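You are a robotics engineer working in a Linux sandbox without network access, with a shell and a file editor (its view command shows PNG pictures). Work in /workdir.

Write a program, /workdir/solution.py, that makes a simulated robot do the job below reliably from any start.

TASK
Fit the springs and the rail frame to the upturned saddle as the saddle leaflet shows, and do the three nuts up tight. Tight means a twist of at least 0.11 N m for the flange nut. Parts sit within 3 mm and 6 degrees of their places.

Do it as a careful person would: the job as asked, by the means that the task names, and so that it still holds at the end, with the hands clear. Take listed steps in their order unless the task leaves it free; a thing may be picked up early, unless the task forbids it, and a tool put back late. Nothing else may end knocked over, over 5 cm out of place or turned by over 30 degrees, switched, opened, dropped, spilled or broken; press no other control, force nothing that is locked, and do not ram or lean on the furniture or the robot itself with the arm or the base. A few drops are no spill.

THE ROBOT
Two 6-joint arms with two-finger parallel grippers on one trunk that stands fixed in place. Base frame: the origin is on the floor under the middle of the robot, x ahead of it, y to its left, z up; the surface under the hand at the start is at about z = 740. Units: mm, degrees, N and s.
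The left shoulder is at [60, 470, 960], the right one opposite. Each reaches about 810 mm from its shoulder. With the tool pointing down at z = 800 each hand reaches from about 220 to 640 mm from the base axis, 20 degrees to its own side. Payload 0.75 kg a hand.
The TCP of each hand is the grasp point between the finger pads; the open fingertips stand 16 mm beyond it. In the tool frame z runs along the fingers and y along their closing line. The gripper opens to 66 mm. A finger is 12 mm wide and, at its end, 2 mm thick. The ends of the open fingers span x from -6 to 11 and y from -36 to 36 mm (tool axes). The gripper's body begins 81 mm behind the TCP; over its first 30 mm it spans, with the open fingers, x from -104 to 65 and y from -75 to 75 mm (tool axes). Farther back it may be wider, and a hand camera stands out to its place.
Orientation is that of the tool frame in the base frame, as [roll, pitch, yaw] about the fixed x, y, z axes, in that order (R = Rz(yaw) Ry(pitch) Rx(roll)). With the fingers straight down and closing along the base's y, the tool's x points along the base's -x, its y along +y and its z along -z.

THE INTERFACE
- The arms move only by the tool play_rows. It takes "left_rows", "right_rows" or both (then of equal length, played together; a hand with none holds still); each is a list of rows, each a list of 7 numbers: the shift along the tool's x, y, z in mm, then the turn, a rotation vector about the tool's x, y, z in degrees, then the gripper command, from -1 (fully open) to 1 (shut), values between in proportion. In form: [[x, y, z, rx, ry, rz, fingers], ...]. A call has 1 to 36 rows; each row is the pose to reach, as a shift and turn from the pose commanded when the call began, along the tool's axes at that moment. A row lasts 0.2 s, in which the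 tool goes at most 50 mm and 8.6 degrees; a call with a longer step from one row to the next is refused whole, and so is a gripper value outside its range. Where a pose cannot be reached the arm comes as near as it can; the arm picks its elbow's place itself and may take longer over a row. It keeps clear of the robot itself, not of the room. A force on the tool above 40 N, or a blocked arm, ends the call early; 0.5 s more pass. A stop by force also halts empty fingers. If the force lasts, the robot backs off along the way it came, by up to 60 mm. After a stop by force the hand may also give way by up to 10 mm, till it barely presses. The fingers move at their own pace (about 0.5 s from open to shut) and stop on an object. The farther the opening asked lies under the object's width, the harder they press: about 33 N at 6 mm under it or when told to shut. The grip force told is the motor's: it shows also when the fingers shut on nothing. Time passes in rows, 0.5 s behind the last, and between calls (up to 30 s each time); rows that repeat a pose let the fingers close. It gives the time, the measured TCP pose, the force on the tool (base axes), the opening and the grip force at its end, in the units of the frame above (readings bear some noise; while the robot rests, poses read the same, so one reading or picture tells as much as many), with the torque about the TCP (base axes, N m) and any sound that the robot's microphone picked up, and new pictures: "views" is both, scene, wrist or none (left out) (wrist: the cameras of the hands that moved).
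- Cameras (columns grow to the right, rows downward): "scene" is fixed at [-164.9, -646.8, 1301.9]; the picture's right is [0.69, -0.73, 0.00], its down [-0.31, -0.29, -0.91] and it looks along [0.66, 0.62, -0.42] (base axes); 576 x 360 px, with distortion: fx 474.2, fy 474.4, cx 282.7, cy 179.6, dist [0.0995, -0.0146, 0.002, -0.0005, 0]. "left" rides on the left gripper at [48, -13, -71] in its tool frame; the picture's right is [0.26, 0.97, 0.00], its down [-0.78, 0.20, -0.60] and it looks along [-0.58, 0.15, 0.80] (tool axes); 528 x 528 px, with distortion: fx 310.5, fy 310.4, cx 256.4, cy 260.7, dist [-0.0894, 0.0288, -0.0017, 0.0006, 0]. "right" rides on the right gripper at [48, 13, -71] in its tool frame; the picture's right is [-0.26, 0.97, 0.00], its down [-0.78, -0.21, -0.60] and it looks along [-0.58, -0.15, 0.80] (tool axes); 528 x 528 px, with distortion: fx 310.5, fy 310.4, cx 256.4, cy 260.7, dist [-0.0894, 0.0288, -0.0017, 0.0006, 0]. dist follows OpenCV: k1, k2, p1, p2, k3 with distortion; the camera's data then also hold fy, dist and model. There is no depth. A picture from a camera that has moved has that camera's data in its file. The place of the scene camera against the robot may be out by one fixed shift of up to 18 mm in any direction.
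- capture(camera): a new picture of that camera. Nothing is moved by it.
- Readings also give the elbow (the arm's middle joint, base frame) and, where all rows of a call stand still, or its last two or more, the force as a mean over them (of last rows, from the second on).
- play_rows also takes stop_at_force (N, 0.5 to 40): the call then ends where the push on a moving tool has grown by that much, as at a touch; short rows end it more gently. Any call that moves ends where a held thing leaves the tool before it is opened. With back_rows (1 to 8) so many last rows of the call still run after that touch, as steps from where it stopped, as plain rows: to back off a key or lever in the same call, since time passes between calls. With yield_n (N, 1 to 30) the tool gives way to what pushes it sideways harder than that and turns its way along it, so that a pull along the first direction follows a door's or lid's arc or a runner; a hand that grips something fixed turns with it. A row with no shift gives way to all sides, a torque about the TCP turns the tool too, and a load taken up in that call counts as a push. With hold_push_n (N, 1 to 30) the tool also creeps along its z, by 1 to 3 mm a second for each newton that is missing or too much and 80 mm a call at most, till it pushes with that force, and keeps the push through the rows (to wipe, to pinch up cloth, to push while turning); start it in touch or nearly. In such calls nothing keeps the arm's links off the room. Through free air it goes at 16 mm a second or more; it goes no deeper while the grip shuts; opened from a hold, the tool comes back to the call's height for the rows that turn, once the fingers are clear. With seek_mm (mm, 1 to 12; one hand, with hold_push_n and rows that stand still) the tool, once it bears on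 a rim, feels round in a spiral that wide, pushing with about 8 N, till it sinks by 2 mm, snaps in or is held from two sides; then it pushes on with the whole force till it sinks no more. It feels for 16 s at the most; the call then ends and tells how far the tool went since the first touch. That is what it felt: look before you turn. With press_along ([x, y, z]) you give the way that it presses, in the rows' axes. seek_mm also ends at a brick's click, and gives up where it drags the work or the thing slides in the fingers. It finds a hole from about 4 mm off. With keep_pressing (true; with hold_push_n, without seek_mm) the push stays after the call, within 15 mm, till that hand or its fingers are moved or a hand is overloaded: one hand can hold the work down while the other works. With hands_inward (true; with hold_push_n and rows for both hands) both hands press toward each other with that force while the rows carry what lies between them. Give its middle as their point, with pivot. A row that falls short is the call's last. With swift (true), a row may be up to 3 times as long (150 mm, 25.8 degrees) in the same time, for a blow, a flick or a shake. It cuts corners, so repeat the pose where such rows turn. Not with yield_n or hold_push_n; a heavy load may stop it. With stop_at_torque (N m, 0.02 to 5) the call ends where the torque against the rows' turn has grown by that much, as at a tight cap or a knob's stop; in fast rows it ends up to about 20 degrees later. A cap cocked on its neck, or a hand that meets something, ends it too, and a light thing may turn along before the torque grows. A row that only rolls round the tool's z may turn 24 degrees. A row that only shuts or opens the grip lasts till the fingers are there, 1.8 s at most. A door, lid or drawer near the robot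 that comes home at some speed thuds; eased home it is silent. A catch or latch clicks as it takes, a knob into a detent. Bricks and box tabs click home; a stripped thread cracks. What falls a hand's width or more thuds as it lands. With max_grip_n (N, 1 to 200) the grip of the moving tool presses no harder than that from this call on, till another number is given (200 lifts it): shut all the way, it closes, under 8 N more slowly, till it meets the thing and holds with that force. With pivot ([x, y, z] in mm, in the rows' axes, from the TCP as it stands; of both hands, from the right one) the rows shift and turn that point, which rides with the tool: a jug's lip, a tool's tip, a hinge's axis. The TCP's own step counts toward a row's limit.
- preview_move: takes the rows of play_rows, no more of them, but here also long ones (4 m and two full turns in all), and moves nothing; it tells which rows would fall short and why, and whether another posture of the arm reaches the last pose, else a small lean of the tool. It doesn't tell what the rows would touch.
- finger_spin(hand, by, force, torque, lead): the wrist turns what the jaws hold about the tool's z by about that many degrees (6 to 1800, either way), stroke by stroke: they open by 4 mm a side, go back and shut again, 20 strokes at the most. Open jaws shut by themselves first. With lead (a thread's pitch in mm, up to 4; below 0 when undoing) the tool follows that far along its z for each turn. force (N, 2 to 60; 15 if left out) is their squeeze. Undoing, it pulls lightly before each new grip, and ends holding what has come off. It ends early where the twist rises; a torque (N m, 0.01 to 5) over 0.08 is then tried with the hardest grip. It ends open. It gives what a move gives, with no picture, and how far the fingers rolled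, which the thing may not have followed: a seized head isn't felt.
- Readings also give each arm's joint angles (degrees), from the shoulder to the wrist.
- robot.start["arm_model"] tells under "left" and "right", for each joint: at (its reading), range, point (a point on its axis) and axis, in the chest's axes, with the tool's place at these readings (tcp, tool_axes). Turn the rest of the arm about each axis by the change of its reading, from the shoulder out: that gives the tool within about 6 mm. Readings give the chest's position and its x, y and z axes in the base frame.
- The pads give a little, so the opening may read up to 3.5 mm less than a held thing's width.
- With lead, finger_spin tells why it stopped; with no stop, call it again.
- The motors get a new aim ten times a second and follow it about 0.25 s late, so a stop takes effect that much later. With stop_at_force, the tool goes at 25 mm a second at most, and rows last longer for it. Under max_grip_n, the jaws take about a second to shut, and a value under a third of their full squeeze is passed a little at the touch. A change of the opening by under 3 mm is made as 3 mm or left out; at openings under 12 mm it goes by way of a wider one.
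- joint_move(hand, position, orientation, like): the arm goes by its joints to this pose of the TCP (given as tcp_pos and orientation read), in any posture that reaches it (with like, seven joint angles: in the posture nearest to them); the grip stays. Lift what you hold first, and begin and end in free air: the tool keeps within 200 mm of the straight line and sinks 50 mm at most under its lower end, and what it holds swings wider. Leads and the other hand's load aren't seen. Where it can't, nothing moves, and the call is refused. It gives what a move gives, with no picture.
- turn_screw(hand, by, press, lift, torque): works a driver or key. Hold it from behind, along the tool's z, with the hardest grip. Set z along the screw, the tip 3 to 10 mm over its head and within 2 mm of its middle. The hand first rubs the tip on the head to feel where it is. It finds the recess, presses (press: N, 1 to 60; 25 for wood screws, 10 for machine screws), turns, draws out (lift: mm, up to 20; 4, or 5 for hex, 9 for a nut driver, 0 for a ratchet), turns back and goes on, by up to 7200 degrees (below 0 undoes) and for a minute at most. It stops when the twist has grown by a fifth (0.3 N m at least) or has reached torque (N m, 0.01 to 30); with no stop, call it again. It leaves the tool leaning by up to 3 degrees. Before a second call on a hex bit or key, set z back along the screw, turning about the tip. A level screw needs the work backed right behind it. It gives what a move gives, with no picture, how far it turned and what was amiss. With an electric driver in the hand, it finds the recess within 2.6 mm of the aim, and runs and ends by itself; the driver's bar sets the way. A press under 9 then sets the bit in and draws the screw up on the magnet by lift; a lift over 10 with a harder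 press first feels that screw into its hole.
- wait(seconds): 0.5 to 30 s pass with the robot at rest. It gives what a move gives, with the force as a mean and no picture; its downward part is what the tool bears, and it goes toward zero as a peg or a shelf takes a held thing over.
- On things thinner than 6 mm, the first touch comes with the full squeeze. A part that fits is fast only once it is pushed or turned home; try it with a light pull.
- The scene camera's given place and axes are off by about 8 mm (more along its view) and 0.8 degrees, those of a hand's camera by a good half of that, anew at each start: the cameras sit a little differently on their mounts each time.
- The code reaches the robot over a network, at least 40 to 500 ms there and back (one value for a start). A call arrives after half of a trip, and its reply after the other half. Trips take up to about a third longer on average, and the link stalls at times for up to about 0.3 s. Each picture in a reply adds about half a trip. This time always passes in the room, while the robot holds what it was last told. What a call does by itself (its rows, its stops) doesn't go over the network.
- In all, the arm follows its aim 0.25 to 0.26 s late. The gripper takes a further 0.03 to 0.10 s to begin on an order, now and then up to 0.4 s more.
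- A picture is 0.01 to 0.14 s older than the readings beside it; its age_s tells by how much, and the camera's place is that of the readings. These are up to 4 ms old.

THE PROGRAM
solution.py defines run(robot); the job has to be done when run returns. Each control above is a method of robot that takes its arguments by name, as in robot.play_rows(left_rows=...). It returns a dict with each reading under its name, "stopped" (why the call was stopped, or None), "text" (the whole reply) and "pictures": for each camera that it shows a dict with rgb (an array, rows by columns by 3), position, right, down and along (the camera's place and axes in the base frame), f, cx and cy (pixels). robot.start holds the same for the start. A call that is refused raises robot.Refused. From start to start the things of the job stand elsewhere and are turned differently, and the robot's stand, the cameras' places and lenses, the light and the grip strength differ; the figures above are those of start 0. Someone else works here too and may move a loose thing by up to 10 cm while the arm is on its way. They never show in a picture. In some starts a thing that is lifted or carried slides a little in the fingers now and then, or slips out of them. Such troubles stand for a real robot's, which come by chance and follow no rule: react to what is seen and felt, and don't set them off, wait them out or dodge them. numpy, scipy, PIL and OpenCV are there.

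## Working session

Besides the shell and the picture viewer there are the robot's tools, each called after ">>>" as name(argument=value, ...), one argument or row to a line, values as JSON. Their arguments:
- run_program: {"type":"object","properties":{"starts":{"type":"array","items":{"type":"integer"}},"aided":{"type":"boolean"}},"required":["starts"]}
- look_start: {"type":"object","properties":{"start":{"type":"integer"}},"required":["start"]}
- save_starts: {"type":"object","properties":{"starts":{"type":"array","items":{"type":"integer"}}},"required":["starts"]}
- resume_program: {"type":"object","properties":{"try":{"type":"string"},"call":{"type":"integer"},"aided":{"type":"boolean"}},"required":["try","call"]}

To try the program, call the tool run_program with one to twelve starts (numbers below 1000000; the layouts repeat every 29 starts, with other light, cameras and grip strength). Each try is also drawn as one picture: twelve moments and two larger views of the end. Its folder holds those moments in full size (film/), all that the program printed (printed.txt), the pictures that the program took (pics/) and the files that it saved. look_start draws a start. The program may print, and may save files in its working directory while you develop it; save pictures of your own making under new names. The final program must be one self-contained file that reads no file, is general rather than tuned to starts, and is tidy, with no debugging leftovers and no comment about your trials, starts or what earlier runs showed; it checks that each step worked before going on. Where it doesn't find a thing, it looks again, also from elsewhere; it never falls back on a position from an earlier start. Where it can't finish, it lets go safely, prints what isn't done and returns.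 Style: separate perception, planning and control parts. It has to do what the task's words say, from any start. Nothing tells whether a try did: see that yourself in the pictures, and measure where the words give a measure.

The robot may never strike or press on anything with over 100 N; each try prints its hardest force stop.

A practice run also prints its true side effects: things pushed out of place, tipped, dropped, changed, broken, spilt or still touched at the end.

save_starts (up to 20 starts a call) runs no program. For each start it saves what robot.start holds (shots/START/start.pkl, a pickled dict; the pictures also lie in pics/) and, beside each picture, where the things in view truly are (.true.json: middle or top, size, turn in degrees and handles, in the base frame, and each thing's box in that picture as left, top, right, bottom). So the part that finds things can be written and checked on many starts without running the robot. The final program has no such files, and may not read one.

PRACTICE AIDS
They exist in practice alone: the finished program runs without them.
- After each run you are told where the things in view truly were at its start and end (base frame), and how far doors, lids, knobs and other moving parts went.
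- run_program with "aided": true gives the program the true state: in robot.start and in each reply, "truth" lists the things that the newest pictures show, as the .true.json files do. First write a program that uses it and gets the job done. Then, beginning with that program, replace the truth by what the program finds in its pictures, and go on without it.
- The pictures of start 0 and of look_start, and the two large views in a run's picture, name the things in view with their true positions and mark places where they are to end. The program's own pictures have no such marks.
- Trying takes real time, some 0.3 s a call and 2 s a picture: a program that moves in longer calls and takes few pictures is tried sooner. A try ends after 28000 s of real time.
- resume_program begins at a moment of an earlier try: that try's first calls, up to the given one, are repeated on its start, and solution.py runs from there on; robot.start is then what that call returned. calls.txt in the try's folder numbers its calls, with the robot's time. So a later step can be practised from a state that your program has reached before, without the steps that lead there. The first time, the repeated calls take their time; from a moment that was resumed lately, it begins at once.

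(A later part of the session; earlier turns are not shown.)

```bash
cd /workdir; ls; wc -l src/*.py; ls dev; ls runs | tail -20; cat solution.py; cat dev/load.py; cat dev/hooks.py
```

```text
dev
old
pics
runs
shots
solution.py
src
start0
tmp
   101 src/10_geometry.py
   217 src/20_solids.py
   246 src/30_picture.py
   263 src/40_kit.py
   132 src/50_kinematics.py
   269 src/60_scene.py
   345 src/70_planning.py
   252 src/80_arm.py
   162 src/85_handling.py
   141 src/87_nuts.py
   224 src/90_job.py
  2352 total
__pycache__
base.py
click.py
dev_solution.py
draw.py
err.py
fingerfit.py
geo.py
geofit.py
hooks.py
kin.py
load.py
off.py
ov.py
plot.py
sfm.py
sheet.py
t.sh
t_detect.py
t_fric.py
t_fric2.py
t_fric3.py
t_fric4.py
t_hand.py
t_leaf.py
t_ortho.py
t_plan.py
t_reach.py
t_refit.py
t_ring.py
t_seat.py
t_seat2.py
t_seat3.py
t_spring.py
t_thread.py
t_zoomfit.py
010_start0
011_start0
011_start9
012_start0
012_start9
013_start0
013_start9
014_start9
015_start9
016_start9
017_start5
018_start0
019_start0
020_start0
020_start1
020_start14
020_start21
020_start3
020_start7
021_start3
import sys; sys.path.insert(0,'/workdir/dev')
import load, hooks; load.load(globals())
open('source.py','w').write(load.source())
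run_job=run
def run(robot): hooks.main(globals(),robot)
import glob,sys
def source(upto='99'):
    return ''.join(open(f).read() for f in sorted(glob.glob('/workdir/src/*.py')) if f.split('/')[-1][:2]<=upto)
def load(g,upto='99'):
    for f in sorted(glob.glob('/workdir/src/*.py')):
        if f.split('/')[-1][:2]<=upto: exec(compile(open(f).read(),f,'exec'),g)
# dev-only logging
import pickle, os, time, sys, cv2, numpy as np
np.set_printoptions(precision=2,suppress=True,linewidth=220)
T0=time.time(); _out=None; _log=None; CALLS=[0]; LAST={}
_print=print
def print(*a):
    global _out
    if _out is None: _out=open('trace.txt','w',buffering=1)
    _print(*a,file=_out)
def log(**e):
    global _log
    if _log is None: _log=open('log.pkl','wb')
    pickle.dump(dict(e,call=CALLS[0]),_log); _log.flush()
def f(v,n=1): return '['+' '.join(f'{x:.{n}f}' for x in np.ravel(v))+']'
def _names(g):
    N={id(v):k for k,v in g.items() if isinstance(v,type) or type(v).__name__ in ('Kind','Hand')}
    for k,v in g.items():
        if type(v).__name__=='Kind': N[id(v.solids)]='solids:'+k
    for k,v in g['HANDS'].items(): N[id(v)]='hand:'+k
    return N
def checkpoint(g,robot,job):
    N=_names(g); N[id(robot)]='robot'
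    class P(pickle.Pickler):
        def persistent_id(s,o):
            if type(o).__name__ in ('Picture','Handling') or (isinstance(o,dict) and 'pictures' in o): return 'none'
            return N.get(id(o)) if not (isinstance(o,type) and o.__module__ in ('builtins','numpy')) else None
    P(open(f'ck_{CALLS[0]}.pkl','wb')).dump(job)
def restore(g,robot,path):
    class U(pickle.Unpickler):
        def persistent_load(s,k): return robot if k=='robot' else None if k=='none' else g[k[7:]].solids if k.startswith('solids:') else g['HANDS'][k[5:]] if k.startswith('hand:') else g[k]
    return U(open(path,'rb')).load()
class Counted:
    def __init__(s,r): s.r=r; s.start=r.start; s.Refused=r.Refused
    def __getattr__(s,k):
        fn=getattr(s.r,k)
        def call(**a):
            CALLS[0]+=1; r=fn(**a); LAST['t']=r.get('time',0)
            if r.get('truth'): LAST['truth']=r['truth']
            head=r['text'].split('time:')[0].strip().replace('\n',' ')
            extra=[l for l in r['text'].split('\n') if 'sound' in l.lower() or 'heard' in l.lower()]
            if r['stopped'] or extra or 'hold_push_n' in a or 'reach' in head: print(f'   c{CALLS[0]} TEXT',{k:v for k,v in a.items() if 'rows' not in k},r['stopped'],'|',head[:400],extra)
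            log(kind='call',control=k,args=a,reply={k:v for k,v in r.items() if k!='pictures'})
            return r
        return call
def wrap(cls,name,before=None,after=None):
    fn=getattr(cls,name)
    def w(s,*a,**k):
        if before: before(s,*a,**k)
        r=fn(s,*a,**k)
        if after: after(s,r,*a,**k)
        return r
    setattr(cls,name,w)
def install(g):
    Arm,Job,H,T=g['Arm'],g['Job'],g['Handling'],g['Tightening']; st={}; tb,inv=g['twist_between'],g['inverse']
    def head(): return f"c{CALLS[0]} t{LAST.get('t',0):.0f} rt{time.time()-T0:.0f}"
    def followed(s,ok,path,**o):
        r=s.reply; k=s.side; e=tb(s.tool_for(path[-1]),s.tool)
        print(f"  {k[0]} {head()} tip {f(s.tip)} err {f(e)} q {f(s.joints,0)} F {f(r[k+'_force'],0)} tw {s.twist:.2f} op {s.opening}"+('' if ok else ' STOPPED'))
    wrap(Arm,'follow',after=followed)
    wrap(Arm,'turn_on',after=lambda s,r,c: print(f"  turn_on {head()} tw {s.twist:.2f} op {s.opening} yaw {g['bearing'](-s.tool[:3,0]):.1f} F {f(s.reply[s.side+'_force'],0)}"))
    wrap(Arm,'set_opening',after=lambda s,r,o: print(f"  set_opening {o} {head()} -> {s.opening} gf {s.reply[s.side+'_grasp_force']}"))
    wrap(Arm,'jump',after=lambda s,r,o: print(f"  jump {s.side[0]} {head()} tip {f(s.tip)} err {f(tb(o,s.tool))}"))
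    wrap(g['Scene'],'locate_camera',after=lambda s,r,*a,**k: st.update(fit=r))
    def seen(s,q):
        ft=st['fit']; q.n=CALLS[0]; d=tb(ft.starts[0]@inv(s.mount),ft.pose@inv(s.mount))
        print(f"  see#{q.n} {s.side} share {ft.share:.2f} n {ft.count} d {f(d)} |u| {np.linalg.norm(ft.steps):.1f} sd {f(np.sqrt(np.diag(ft.covariance))[:3],2)} saddle {f(tb(g['SADDLE_ON_BOARD'],s.scene.saddle.pose)[[0,1,5]])}")
        log(kind='see',side=s.side,pose=q.pose,start=ft.starts[0],spread=ft.spread,share=ft.share,mount=s.mount,opening=s.opening,joints=s.joints,wood=q.wood,
            hold=s.hold,held=s.held.kind.name if s.held else None,saddle=s.scene.saddle.pose,parts=[(p.kind.name,p.pose,p in s.scene.fitted) for p in s.scene.loose+s.scene.fitted])
    wrap(Arm,'see',after=seen)
    fb=g['fit_body']
    def fit_body(body,pictures,others,spread):
        ft=fb(body,pictures,others,spread); chain=[sys._getframe(k).f_code.co_name for k in (1,2,3,4)]
        if 'discover' not in chain:
            name=[v.name for k,v in g.items() if type(v).__name__=='Kind' and v.solids is body.solids]
            print(f"    fit({chain[1]}) #{getattr(pictures[0],'n','?')} share {ft.share:.2f} n {ft.count} d {f(tb(body.pose,ft.pose))} at {f(ft.pose[:3,3])} tilt {f(ft.pose[:2,2]*57.3)}")
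            log(kind='fit',n=getattr(pictures[0],'n',None),pose=ft.pose,start=body.pose,name=name,share=ft.share,by=chain[1])
        return ft
    g['fit_body']=fit_body
    wrap(g['Scene'],'find_on_saddle',after=lambda s,r,p,q: print('  ON SADDLE',p.kind.name,None if r is None else f(tb(p.pose,r))))
    def found(s,r,*a,**k):
        for p in r: print('  FOUND',p.kind.name,f(p.pose[:3,3]),f(g['rotvec_of'](p.pose),0))
    wrap(g['Scene'],'discover',after=found)
    def step(name):
        def before(s,*a):
            print(f'STEP {name}',s.steps[0].name if s.steps else len(s.slack_nuts),head()); checkpoint(g,s.arms[0].robot,s)
        return before
    wrap(Job,'fit_next',before=step('fit')); wrap(Job,'tighten_next',before=step('tighten'))
    for n in ('survey','inspect','recover','stand_clear'): wrap(Job,n,before=lambda s,*a,n=n: print('JOB',n,head()))
    def planned(s,r,m):
        w=m.source.arms.index(m.arm); A,B=m.source.where@m.grip,m.goal@m.grip; ab=g['angle_between']; Z=g['Z_AXIS']
        print(f"PLAN {s.kind.name} {m.arm.side} cost {m.source.taking[w,m.family]:.1f}+{m.target.leaving[w,m.family]:.1f} pitch {ab(A[:3,2],-Z):.0f}->{ab(B[:3,2],-Z):.0f} yaw {g['bearing'](-A[:3,0]):.0f}->{g['bearing'](-B[:3,0]):.0f} from {f(m.source.where[:3,3])} to {f(m.goal[:3,3])}")
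    wrap(H,'__init__',after=planned)
    def held(s,r,*a):
        if s.place is not None: print(f"    IN HAND {r} hold {f(tb(inv(s.move.grip),s.arm.hold))} miss {f(tb(s.arm.tool@s.arm.hold,s._goal(0)))}")
        else: print(f"    IN HAND hold {f(tb(inv(s.move.grip),s.arm.hold))}")
    wrap(H,'_find_in_hand',after=held)
    for n in ("_align","_thread","_dip","_lower","_let_go"): wrap(H,n,before=lambda s,*a,n=n: print(" ",n,[round(float(x),1) for x in a[:2]]))
    wrap(T,'__init__',after=lambda s,r,k,n: print(f'STROKES {k.arm.side} pitch {k.pitch} {k.first:.0f}..{k.last:.0f} cost {k.cost:.1f} nut {f(n.place[:3,3])}'))
    wrap(T,'_stroke',after=lambda s,r,*a: print(f'  STROKE whole {r} yaw {s.yaw:.0f} height {s._height:.2f} aside {f(s.aside[:2])}'))
    wrap(T,'_tighten',before=lambda s: print('  TIGHTEN'),after=lambda s,r: print('  TIGHT',r))
    def say(*a): print('SAY',head(),*a); _print(f'c{CALLS[0]}',*a)
    g['print']=say
def main(g,robot):
    install(g); R=Counted(robot)
    try:
        if robot.start.get('time',0)>0:
            path=open('/workdir/tmp/resume.txt').read().strip(); CALLS[0]=int(path.split('ck_')[1].split('.')[0])
            job=restore(g,R,path)
            for A in job.arms: A.reply=robot.start; A.finger_views=[None]*6
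            if os.path.exists('/workdir/tmp/resume.py'): exec(open('/workdir/tmp/resume.py').read(),g,dict(job=job))
            job.run(); _print('undone',job.undone())
        else: g['run_job'](R)
    finally: _print('real time %.0f'%(time.time()-T0))
```

```bash
cd /workdir; cat src/10_geometry.py src/20_solids.py src/30_picture.py
```

```text
import copy
import itertools
from functools import cached_property

import cv2
import numpy as np
from scipy.interpolate import CubicSpline
from scipy.linalg import block_diag
from scipy.spatial import ConvexHull
from scipy.spatial.transform import Rotation


# ======================================================================================
# Geometry (mm and degrees; a pose is a 4 x 4 matrix)
# ======================================================================================

X_AXIS, Y_AXIS, Z_AXIS = np.eye(3)


def unit(v):
    v = np.asarray(v, float)
    return v / np.maximum(np.linalg.norm(v, axis=-1, keepdims=True), 1e-9)


def length(v):
    return float(np.linalg.norm(v))


def turn(rotvec):
    return cv2.Rodrigues(np.radians(np.asarray(rotvec, float)))[0]


def rotvec_of(matrix):
    return Rotation.from_matrix(matrix[:3, :3]).as_rotvec(degrees=True)


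def pose(place=(0, 0, 0), rotation=None):
    matrix = np.eye(4)
    matrix[:3, 3] = place
    if rotation is not None:
        matrix[:3, :3] = rotation
    return matrix


def flat_pose(x, y, z, yaw=0.0):
    return pose((x, y, z), turn(yaw * Z_AXIS))


def inverse(matrix):
    return pose(-matrix[:3, :3].T @ matrix[:3, 3], matrix[:3, :3].T)


def carry(matrix, points):
    return np.asarray(points, float) @ matrix[:3, :3].T + matrix[:3, 3]


def nudged(matrix, twist):
    """The pose shifted by twist[:3] and turned about its own origin by twist[3:]."""
    return pose(matrix[:3, 3] + twist[:3], turn(twist[3:]) @ matrix[:3, :3])


def twist_between(start, end):
    return np.r_[end[:3, 3] - start[:3, 3], rotvec_of(end[:3, :3] @ start[:3, :3].T)]


def shifted(matrix, shift):
    return pose(matrix[:3, 3] + shift, matrix[:3, :3])


def turned_about(matrix, point, rotvec):
    rotation = turn(rotvec)
    return pose(point + rotation @ (matrix[:3, 3] - point), rotation @ matrix[:3, :3])


def angle_between(a, b):
    return float(np.degrees(np.arctan2(length(np.cross(a, b)), np.dot(a, b))))


def swing(a, b):
    """The shortest rotation vector that takes direction a to direction b."""
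    return unit(np.cross(a, b)) * angle_between(a, b)


def bearing(v):
    return float(np.degrees(np.arctan2(v[1], v[0])))


def wrapped(angle, period=360.0):
    return (angle + period / 2) % period - period / 2


def circle(count):
    angles = (np.arange(count) + 0.5) * 2 * np.pi / count
    return np.c_[np.cos(angles), np.sin(angles), np.zeros(count)]


def along(start, end, step):
    count = max(1, int(round(length(np.subtract(end, start)) / step)))
    return start + (np.arange(count)[:, None] + 0.5) / count * np.subtract(end, start)


# ======================================================================================
# Solids: each gives its outline as seen from an eye, and where rays strike it
# ======================================================================================

DARK, LIGHT, IRON, STEEL, BRASS, COIL = range(6)    # how a solid stands out from what is behind it
WIRE, HOLE, CREASE = range(6, 9)                    # marks on a body: a bright line, a dark spot, any edge


def grazing(points, tangents, outward, eye, rounding):
    """Outline points of a rounded edge, with the normals of their planes through the eye."""
    normals = unit(np.cross(tangents, points - eye))
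    normals *= np.where(np.sum(normals * outward, 1) < 0, -1.0, 1.0)[:, None]
    return points + rounding * normals, normals


def wall_outline(base, outward, low, high, eye, rounding):
    """The outline of an upright wall: its far edge where it faces the eye, else its near one."""
    near, far = (high, low) if eye[2] > (low + high) / 2 else (low, high)
    facing = np.sum((eye - base) * outward, 1) > 0
    points = base - rounding * outward
    heights = np.where(facing, far, near)
    points[:, 2] = heights + rounding * np.sign((low + high) / 2 - heights)
    return (*grazing(points, np.cross(Z_AXIS, outward), outward, eye, rounding), facing)


def slab_span(eye, rays, low, high):
    rise = np.where(np.abs(rays[:, 2]) < 1e-6, 1e-6, rays[:, 2])
    a, b = (low - eye[2]) / rise, (high - eye[2]) / rise
    return np.maximum(np.minimum(a, b), 0.0), np.maximum(a, b)


class Rod:
    def __init__(self, start, end, radius, look, step=2.5):
        self.start, self.end = np.array(start, float), np.array(end, float)
        self.radius, self.look = radius, look
        self.axis, self.span = unit(self.end - self.start), length(self.end - self.start)
        self.line = along(self.start, self.end, step)

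    def outline(self, eye):
        side = unit(np.cross(self.axis, self.line - eye))
        normals = np.r_[side, -side]
        return np.r_[self.line, self.line] + self.radius * normals, normals

    def strike(self, eye, rays):
        offset, slant = self.start - eye, rays @ self.axis
        place = (slant * (rays @ offset) - offset @ self.axis) / np.maximum(1 - slant ** 2, 1e-6)
        nearest = offset + np.clip(place, 0, self.span)[:, None] * self.axis
        depth = np.sum(nearest * rays, 1)
        gap = np.sum(nearest ** 2, 1) - depth ** 2
        return np.where((gap < self.radius ** 2) & (depth > 0), depth, np.inf)

    def surface(self):
        return self.line, np.full(len(self.line), self.radius)


class Disc:
    """An upright cylinder, with or without a bore. edges: which of its edges show well."""

    def __init__(self, x, y, radius, low, high, look, bore=0.0, rounding=0.0, edges=("rim",), step=2.0):
        self.centre, self.radius, self.low, self.high = np.array([x, y, 0.0]), radius, low, high
        self.look, self.bore, self.rounding, self.edges = look, bore, rounding, edges
        self.ring = circle(max(10, int(round(2 * np.pi * radius / step))))
        self.flank = Rod((x, y, low), (x, y, high), radius, look)

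    def outline(self, eye):
        pieces = [(np.zeros((0, 3)), np.zeros((0, 3)))]
        if "rim" in self.edges or "top" in self.edges:
            points, normals, facing = wall_outline(self.centre + self.radius * self.ring, self.ring,
                                                   self.low, self.high, eye, self.rounding)
            keep = np.ones_like(facing) if "rim" in self.edges else ~facing
            pieces.append((points[keep], normals[keep]))
        if "flank" in self.edges and length((eye - self.centre)[:2]) > 2 * self.radius:
            pieces.append(self.flank.outline(eye))
        if "bore" in self.edges:
            ring = circle(16)
            pieces.append(wall_outline(self.centre + self.bore * ring, -ring, self.low, self.high, eye, 0)[:2])
        return tuple(np.concatenate(column) for column in zip(*pieces))

    def strike(self, eye, rays):
        enter, leave = slab_span(eye, rays, self.low, self.high)
        offset, flat = (eye - self.centre)[:2], rays[:, :2]
        speed, lead = np.maximum(np.sum(flat ** 2, 1), 1e-9), flat @ offset

        def radius2(depth):
            return offset @ offset + 2 * lead * depth + speed * depth ** 2

        nearest = np.clip(-lead / speed, enter, np.maximum(leave, enter))
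        struck = (leave > enter) & (radius2(nearest) < self.radius ** 2)
        struck &= np.maximum(radius2(enter), radius2(leave)) > self.bore ** 2
        side = (-lead - np.sqrt(np.maximum(lead ** 2 - speed * (offset @ offset - self.radius ** 2), 0))) / speed
        return np.where(struck, np.maximum(enter, side), np.inf)

    def surface(self):
        levels = np.linspace(self.low, self.high, 2 + int((self.high - self.low) / 6))
        rings = [self.centre + self.radius * self.ring[::2] + z * Z_AXIS for z in levels]
        rings.append(self.centre + self.radius / 2 * self.ring[::3] + self.high * Z_AXIS)
        points = np.concatenate(rings)
        return points, np.zeros(len(points))


class Ring:
    """A round mark on whichever of a body's level faces is turned to the eye. side: 1 its near part, -1 its far part."""

    def __init__(self, x, y, radius, low, high, look, side=0, step=2.0):
        self.centre, self.radius, self.low, self.high = np.array([x, y, 0.0]), radius, low, high
        self.look, self.side = look, side
        self.ring = circle(max(12, int(round(2 * np.pi * radius / step))))

    def outline(self, eye):
        points = self.centre + self.radius * self.ring + (self.high if eye[2] > self.low else self.low) * Z_AXIS
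        keep = self.side * np.sum(unit(eye - points) * self.ring, 1) >= 0.05 * abs(self.side)
        return grazing(points[keep], np.cross(Z_AXIS, self.ring[keep]), self.ring[keep], eye, 0)

    def strike(self, eye, rays):
        return np.full(len(rays), np.inf)

    def surface(self):
        return np.zeros((0, 3)), np.zeros(0)


class Prism:
    """An upright prism over a polygon that is given anticlockwise."""

    def __init__(self, corners, low, high, look, rounding=0.0, edges=("rim",), step=2.5):
        self.corners = np.c_[np.array(corners, float), np.zeros(len(corners))]
        self.low, self.high, self.look, self.rounding, self.edges = low, high, look, rounding, edges
        self.sides = np.roll(self.corners, -1, 0) - self.corners
        lines = [along(a, a + side, step) for a, side in zip(self.corners, self.sides)]
        self.base = np.concatenate(lines)
        self.outward = np.repeat(unit(np.cross(self.sides, Z_AXIS)), [len(line) for line in lines], 0)

    def outline(self, eye):
        points, normals, facing = wall_outline(self.base, self.outward, self.low, self.high, eye, self.rounding)
        keep = np.full(len(points), "rim" in self.edges) | (~facing & ("top" in self.edges))
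        return points[keep], normals[keep]

    def covers(self, points):
        above = self.corners[:, 1] > points[:, 1:2]
        run = self.sides[:, 0] / np.where(np.abs(self.sides[:, 1]) < 1e-9, 1e-9, self.sides[:, 1])
        crossing = self.corners[:, 0] + (points[:, 1:2] - self.corners[:, 1]) * run > points[:, :1]
        return np.sum((above != np.roll(above, -1, 1)) & crossing, 1) % 2 == 1

    def strike(self, eye, rays):
        enter, leave = slab_span(eye, rays, self.low, self.high)
        struck = np.full(len(rays), np.inf)
        for share in (1.0, 0.5, 0.0):
            depth = enter + share * (leave - enter)
            struck = np.where((leave > enter) & self.covers(eye + depth[:, None] * rays), depth, struck)
        return struck

    def surface(self):
        points = np.r_[self.base + self.low * Z_AXIS, self.base + self.high * Z_AXIS]
        return points, np.zeros(len(points))


class Skirt:
    """The saddle's wall, whose top is a round bead along a closed curve."""

    look = DARK

    def __init__(self, half_curve, height, radius, count=200):
        half = np.array(half_curve, float)
        knots = np.r_[half, half[-2::-1] * (-1, 1)]
        steps = np.r_[0, np.cumsum(np.linalg.norm(np.diff(knots, axis=0), axis=1))]
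        spline = CubicSpline(steps, knots, bc_type="periodic")
        places = np.arange(count) * steps[-1] / count
        self.line = np.c_[spline(places), np.full(count, height)]
        self.tangents = unit(np.c_[spline(places, 1), np.zeros(count)])
        self.outward = np.cross(self.tangents, Z_AXIS)
        self.height, self.radius = height, radius
        self.outer = Prism((self.line + radius * self.outward)[::4, :2], 0, height, DARK)
        self.inner = Prism((self.line - radius * self.outward)[::4, :2], 0, height, DARK)

    def outline(self, eye):
        sight = unit(self.line - eye)
        lean = np.sum(sight * self.outward, 1)
        side = np.sign(lean)[:, None] * self.outward
        points, normals = grazing(self.line, self.tangents, side, eye, self.radius)
        keep = (lean > 0.2) | (lean < -0.08)
        return points[keep], normals[keep]

    def strike(self, eye, rays):
        enter, leave = slab_span(eye, rays, 0.0, self.height)
        top, foot = eye + enter[:, None] * rays, eye + leave[:, None] * rays
        floor = top + (foot - top) * 0.3
        inside = self.inner.covers(top) & self.inner.covers(floor)
        struck = (self.outer.covers(top) | self.outer.covers(floor) | self.outer.covers(foot)) & ~inside
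        return np.where(struck & (leave > enter), enter, np.inf)

    def surface(self):
        return self.line, np.full(len(self.line), self.radius)


class Hull:
    """The convex hull of some points; it only hides and obstructs."""

    def __init__(self, points):
        self.planes = np.unique(np.round(ConvexHull(points).equations, 6), axis=0)

    def hides(self, eye, rays, margin):
        height, rate = self.planes[:, :3] @ eye + self.planes[:, 3] - margin, rays @ self.planes[:, :3].T
        depth = -height / np.where(np.abs(rate) < 1e-9, 1e-9, rate)
        return np.where(rate < 0, depth, 0).max(1) < np.where(rate >= 0, depth, np.inf).min(1)

    def distance(self, points):
        return (self.planes[:, :3] @ points.T + self.planes[:, 3:]).max(0)


def box(x0, x1, y0, y1):
    return [(x0, y0), (x1, y0), (x1, y1), (x0, y1)]


def mirrored(half):
    """A polygon or point set from its half at x >= 0."""
    return list(half) + [(-x, y) for x, y in half[::-1] if x > 0]


class Body:
    """Solids that move as one. Its pose is None while its place is unknown."""

    def __init__(self, solids, where=None):
        self.solids, self.pose = solids, where
        self.sharp = solids[0].look != COIL     # whether its outline is fine enough to steer by

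    def outline(self, eye):
        local = carry(inverse(self.pose), eye)
        pieces = [solid.outline(local) for solid in self.solids]
        looks = np.repeat([solid.look for solid in self.solids], [len(points) for points, _ in pieces])
        points, normals = (np.concatenate(column) for column in zip(*pieces))
        return carry(self.pose, points), normals @ self.pose[:3, :3].T, looks

    def strikes(self, eye, rays):
        local, turned = carry(inverse(self.pose), eye), rays @ self.pose[:3, :3]
        return [(solid.look, solid.strike(local, turned)) for solid in self.solids]

    def surface(self):
        points, radii = (np.concatenate(column) for column in zip(*(solid.surface() for solid in self.solids)))
        return carry(self.pose, points), radii

    def at(self, where):
        return Body(self.solids, where)


# ======================================================================================
# Perception: pictures, their edges, and poses fitted to the edges
# ======================================================================================


class Picture:
    """A hand camera's picture. Its pose (x right, y down, z along the view) is set from outside."""

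    def __init__(self, data):
        self.size = np.array(np.shape(data["rgb"])[1::-1])
        self.focal = np.array([data["f"], data.get("fy", data["f"])], float)
        self.centre = np.array([data["cx"], data["cy"]], float)
        self.dist = np.array(data.get("dist", np.zeros(5)), float)
        self.pose = np.eye(4)
        self.free = np.ones(self.size[::-1], bool)      # where the fingers are not
        self.wood, self.evidence = 0.4, {}              # the warmth of the board in it; layers made from that
        red, green, blue = cv2.split(cv2.GaussianBlur(np.asarray(data["rgb"], np.float32), (0, 0), 0.6))
        self.bright, self.blue = (red + green) / 2 + 12, blue + 12

    @property
    def eye(self):
        return self.pose[:3, 3]

    @cached_property
    def warm(self):
        """High on brass, middling on wood and leather, low on iron and steel, in light and shade alike."""
        return np.log(self.bright / self.blue)

    def coil_layers(self, width):
        """With gaps of that many pixels closed: the warmth, and the depth of the fine pattern."""
        brush = cv2.getStructuringElement(cv2.MORPH_ELLIPSE, (int(width) | 1,) * 2)
        level = np.log(self.bright + 12)
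        pattern = cv2.morphologyEx(level, cv2.MORPH_CLOSE, brush) - cv2.morphologyEx(level, cv2.MORPH_OPEN, brush)
        return cv2.morphologyEx(self.warm, cv2.MORPH_OPEN, brush), pattern

    def project(self, points):
        """Pixels of points; points that are not well ahead of the lens land far outside."""
        local = (np.asarray(points, float) - self.eye) @ self.pose[:3, :3]
        depth = np.maximum(local[..., 2], 1e-3)
        x, y = local[..., 0] / depth, local[..., 1] / depth
        r2 = x * x + y * y
        ahead = r2 < 2.6
        x, y, r2 = np.where(ahead, x, 0), np.where(ahead, y, 0), np.where(ahead, r2, 0)
        k1, k2, p1, p2, k3 = self.dist
        gain = 1 + r2 * (k1 + r2 * (k2 + r2 * k3))
        bent = np.stack([x * gain + 2 * p1 * x * y + p2 * (r2 + 2 * x * x),
                         y * gain + 2 * p2 * x * y + p1 * (r2 + 2 * y * y)], -1)
        return np.where(ahead[..., None], bent * self.focal + self.centre, -1e4)

    def rays(self, pixels):
        matrix = np.array([[self.focal[0], 0, self.centre[0]], [0, self.focal[1], self.centre[1]], [0, 0, 1]])
        flat = cv2.undistortPointsIter(np.asarray(pixels, float).reshape(-1, 1, 2), matrix, self.dist,
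                                       None, None, (cv2.TERM_CRITERIA_COUNT, 12, 0)).reshape(-1, 2)
        return unit(np.c_[flat, np.ones(len(flat))]) @ self.pose[:3, :3].T

    def framed(self, pixels, border=4):
        return np.all((pixels >= border) & (pixels < self.size - 1 - border), -1)

    def shows(self, pixels):
        column, row = np.moveaxis(np.clip(np.rint(pixels), 0, self.size - 1).astype(int), -1, 0)
        return self.framed(pixels) & self.free[row, column]

    @staticmethod
    def sample(layer, pixels):
        pixels = pixels.astype(np.float32)
        return cv2.remap(layer, pixels[..., 0], pixels[..., 1], cv2.INTER_LINEAR, borderMode=cv2.BORDER_REPLICATE)

    def edge_strength(self, pixels, looks, grain):
        """Along each row of pixels (half a grain apart, going outward): how much it looks like that edge."""
        def slope(layer, relative):
            values = self.sample(layer, pixels)
            return (values[:, 2:] - values[:, :-2]) / (cv2.blur(values, (21, 1))[:, 1:-1] + 8 if relative else 1)

        def soft(layer):
            return cv2.GaussianBlur(layer, (0, 0), 0.7 * grain)

        rise = coil = wire = slope(self.bright, True)
        warming = rise - slope(self.blue, True)
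        contrast = 0.3 * np.abs(rise)
        if np.any((looks == COIL) | (looks == WIRE)):
            warmth, pattern = self.coil_layers(np.clip(7 * grain, 7, 25))
            coil = 1.5 * slope(soft(warmth), False) - 0.4 * slope(soft(pattern), False)
            shine = np.log(self.sample(soft(self.blue), pixels) + 20)
            wire = 0.5 * (shine - cv2.blur(shine, (15, 1)))[:, 1:-1]
        return np.choose(looks[:, None], [rise, -rise, warming + 0.4 * rise + 0.5 * contrast,
                                          1.3 * warming + contrast * np.clip(1 + 40 * warming, 0, 1),
                                          -1.3 * warming + contrast * np.clip(1 - 40 * warming, 0, 1),
                                          coil, wire, rise, np.abs(rise)])


class Edges:
    """Outline points in one picture, each with the edges found across it."""

    CANDIDATES, FAINTEST, CLEAR = 3, 0.02, 0.07

    def __init__(self, picture, points, normals, looks, owners=None):
        self.picture, self.points, self.normals, self.looks, self.owners = picture, points, normals, looks, owners
        self.pixels = picture.project(points)
        across = (picture.project(points + 0.05 * normals) - self.pixels) / 0.05
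        scale, rough = np.maximum(np.linalg.norm(across, axis=1), 1e-3), (looks == COIL) | (looks == WIRE)
        self.grain = max(1.0, 0.9 * np.median(scale[rough])) if rough.any() else 1.0    # springs have no fine outline
        self.scale = scale / np.where(rough, self.grain, 1.0)
        self.across = across / self.scale[:, None]

    def search(self, reach):
        """The offsets of the strongest edges within reach (pixels), and the trust in each."""
        if not len(self.points):
            return np.zeros((2, 0, self.CANDIDATES))
        steps = np.arange(-2 * reach - 8, 2 * reach + 9) / 2
        strength = self.picture.edge_strength(self.pixels[:, None] + steps[:, None] * self.across[:, None],
                                              self.looks, self.grain)
        strength = cv2.GaussianBlur(strength, (5, 1), 1.0)[:, 6:-6]
        before, here, after = strength[:, :-2], strength[:, 1:-1], strength[:, 2:]
        peaks = np.where((here >= before) & (here > after) & (here > self.FAINTEST), here, 0)
        places = steps[8:-8] + 0.25 * (after - before) / np.maximum(2 * here - before - after, 1e-9)
        best = np.argsort(-peaks, axis=1)[:, :self.CANDIDATES]
        strengths = np.take_along_axis(peaks, best, 1)
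        trust = np.minimum(strengths / self.CLEAR, 1) * np.sqrt(strengths / np.maximum(strengths[:, :1], 1e-6))
        return np.where(strengths > 0, np.take_along_axis(places, best, 1), 1e3), trust

    def slopes(self, centre):
        """Pixels that the outline moves per mm of shift and per degree of turn about centre."""
        return self.scale[:, None] * np.c_[self.normals, np.radians(np.cross(self.points - centre, self.normals))]


def clear_edges(picture, bodies, others):
    """The bodies' outlines where they are in the picture, unhidden and not inside their own body."""
    outlines = [body.outline(picture.eye) for body in bodies]
    owners = np.repeat(np.arange(len(bodies)), [len(outline[0]) for outline in outlines])
    points, normals, looks = (np.concatenate(column) for column in zip(*outlines))
    keep = np.flatnonzero(picture.shows(picture.project(points)))
    depth = np.linalg.norm(points[keep] - picture.eye, axis=1)
    beside = points[keep] + normals[keep] * (0.7 + 2.0 * depth / picture.focal[0])[:, None]
    rays, clear = unit(beside - picture.eye), np.ones(len(keep), bool)
    for index, body in enumerate(list(bodies) + list(others)):
        for look, struck in body.strikes(picture.eye, rays):
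            alike = (looks[keep] == look) & (look != LIGHT) & ((owners[keep] == index) | (look == COIL))
            behind = (struck > depth - 0.5) | ((looks[keep] >= WIRE) & (owners[keep] == index))
            clear &= behind & ~(alike & np.isfinite(struck))
    against_room = (rays[:, 2] > -0.25) & (looks[keep] < COIL)      # the room may be of any colour
    looks[keep[against_room]] = CREASE
    keep = keep[clear]
    return Edges(picture, points[keep], normals[keep], looks[keep], owners[keep])


class Fit:
    """The poses near `starts` whose outlines lie best on edges.

    sight(*poses) gives pairs of Edges and their slopes; the columns of `spread` are one-sigma twists.
    share: the part of the outline that lies on an edge; count: its points; covariance: of the twists.
    """

    GUESSES, POINT_WEIGHT = 500, 0.7

    def __init__(self, sight, starts, spread):
        self.sight, self.starts, self.spread = sight, starts, spread
        self.steps, self.information = np.zeros(spread.shape[1]), np.eye(spread.shape[1])
        self.share, self.count = 0.0, 0
        reach = self._look(None)
        if reach > 5:
            self._search(reach)
            self._look(5)
        for tolerances in ((3.0, 2.0, 1.5), (1.2, 1.0, 1.0)):
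            if self.count:
                self.steps = self._descend(self.steps, tolerances)
                self._look(4)
        if self.count:
            self.steps = self._descend(self.steps, (1.0, 1.0))
            self.share = float(np.mean(self._match(self.steps[None], 1.5)[1]))
        self.pose = self.poses[0]
        self.covariance = spread @ np.linalg.inv(self.information) @ spread.T
        self.support = self.share * self.count

    @property
    def poses(self):
        return [nudged(start, twist) for start, twist in zip(self.starts, (self.spread @ self.steps).reshape(-1, 6))]

    def _look(self, reach):
        self.origin = self.steps
        views = self.sight(*self.poses)
        self.slopes = np.concatenate([slopes for _, slopes in views]) @ self.spread
        self.count = len(self.slopes)
        if not self.count:
            return 0
        reach = reach or int(np.clip(2.5 * np.percentile(np.linalg.norm(self.slopes, axis=1), 85) + 1, 4, 40))
        self.offsets, self.trust = np.concatenate([edges.search(reach) for edges, _ in views], 1)
        return reach

    def _match(self, steps, tolerance, every=1):
        misses = self.offsets[::every] - ((steps - self.origin) @ self.slopes[::every].T)[..., None]
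        weights = self.trust[::every] / (1 + (misses / tolerance) ** 2) ** 2
        best = np.argmax(weights, -1)[..., None]
        return np.take_along_axis(misses, best, -1)[..., 0], np.take_along_axis(weights, best, -1)[..., 0]

    def _descend(self, steps, tolerances):
        for tolerance in tolerances:
            misses, weights = (row[0] for row in self._match(steps[None], tolerance))
            weights = weights * self.POINT_WEIGHT / tolerance ** 2
            self.information = np.eye(len(steps)) + self.slopes.T @ (self.slopes * weights[:, None])
            steps = steps + np.linalg.solve(self.information, self.slopes.T @ (weights * misses) - steps)
        return steps

    def _search(self, reach):
        guesses = np.random.default_rng(0).normal(0, 1.15, (self.GUESSES, len(self.steps)))
        guesses[0] = 0
        wide = 1.5 + reach / 6
        scores = self._match(guesses, wide, 1 + self.count // 250)[1].sum(1)
        tolerances = np.geomspace(wide, 1.5, 7)
        ends = np.array([self._descend(guess, tolerances) for guess in guesses[np.argsort(-scores)[:8]]])
        self.steps = ends[np.argmax(self._match(ends, 2.0)[1].sum(1) - 0.5 * np.sum(ends ** 2, 1))]


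def fit_body(body, pictures, others, spread):
    def sight(where):
        views = [clear_edges(picture, [body.at(where)], others) for picture in pictures]
        return [(edges, edges.slopes(where[:3, 3])) for edges in views]

    return Fit(sight, [body.pose], spread)
```

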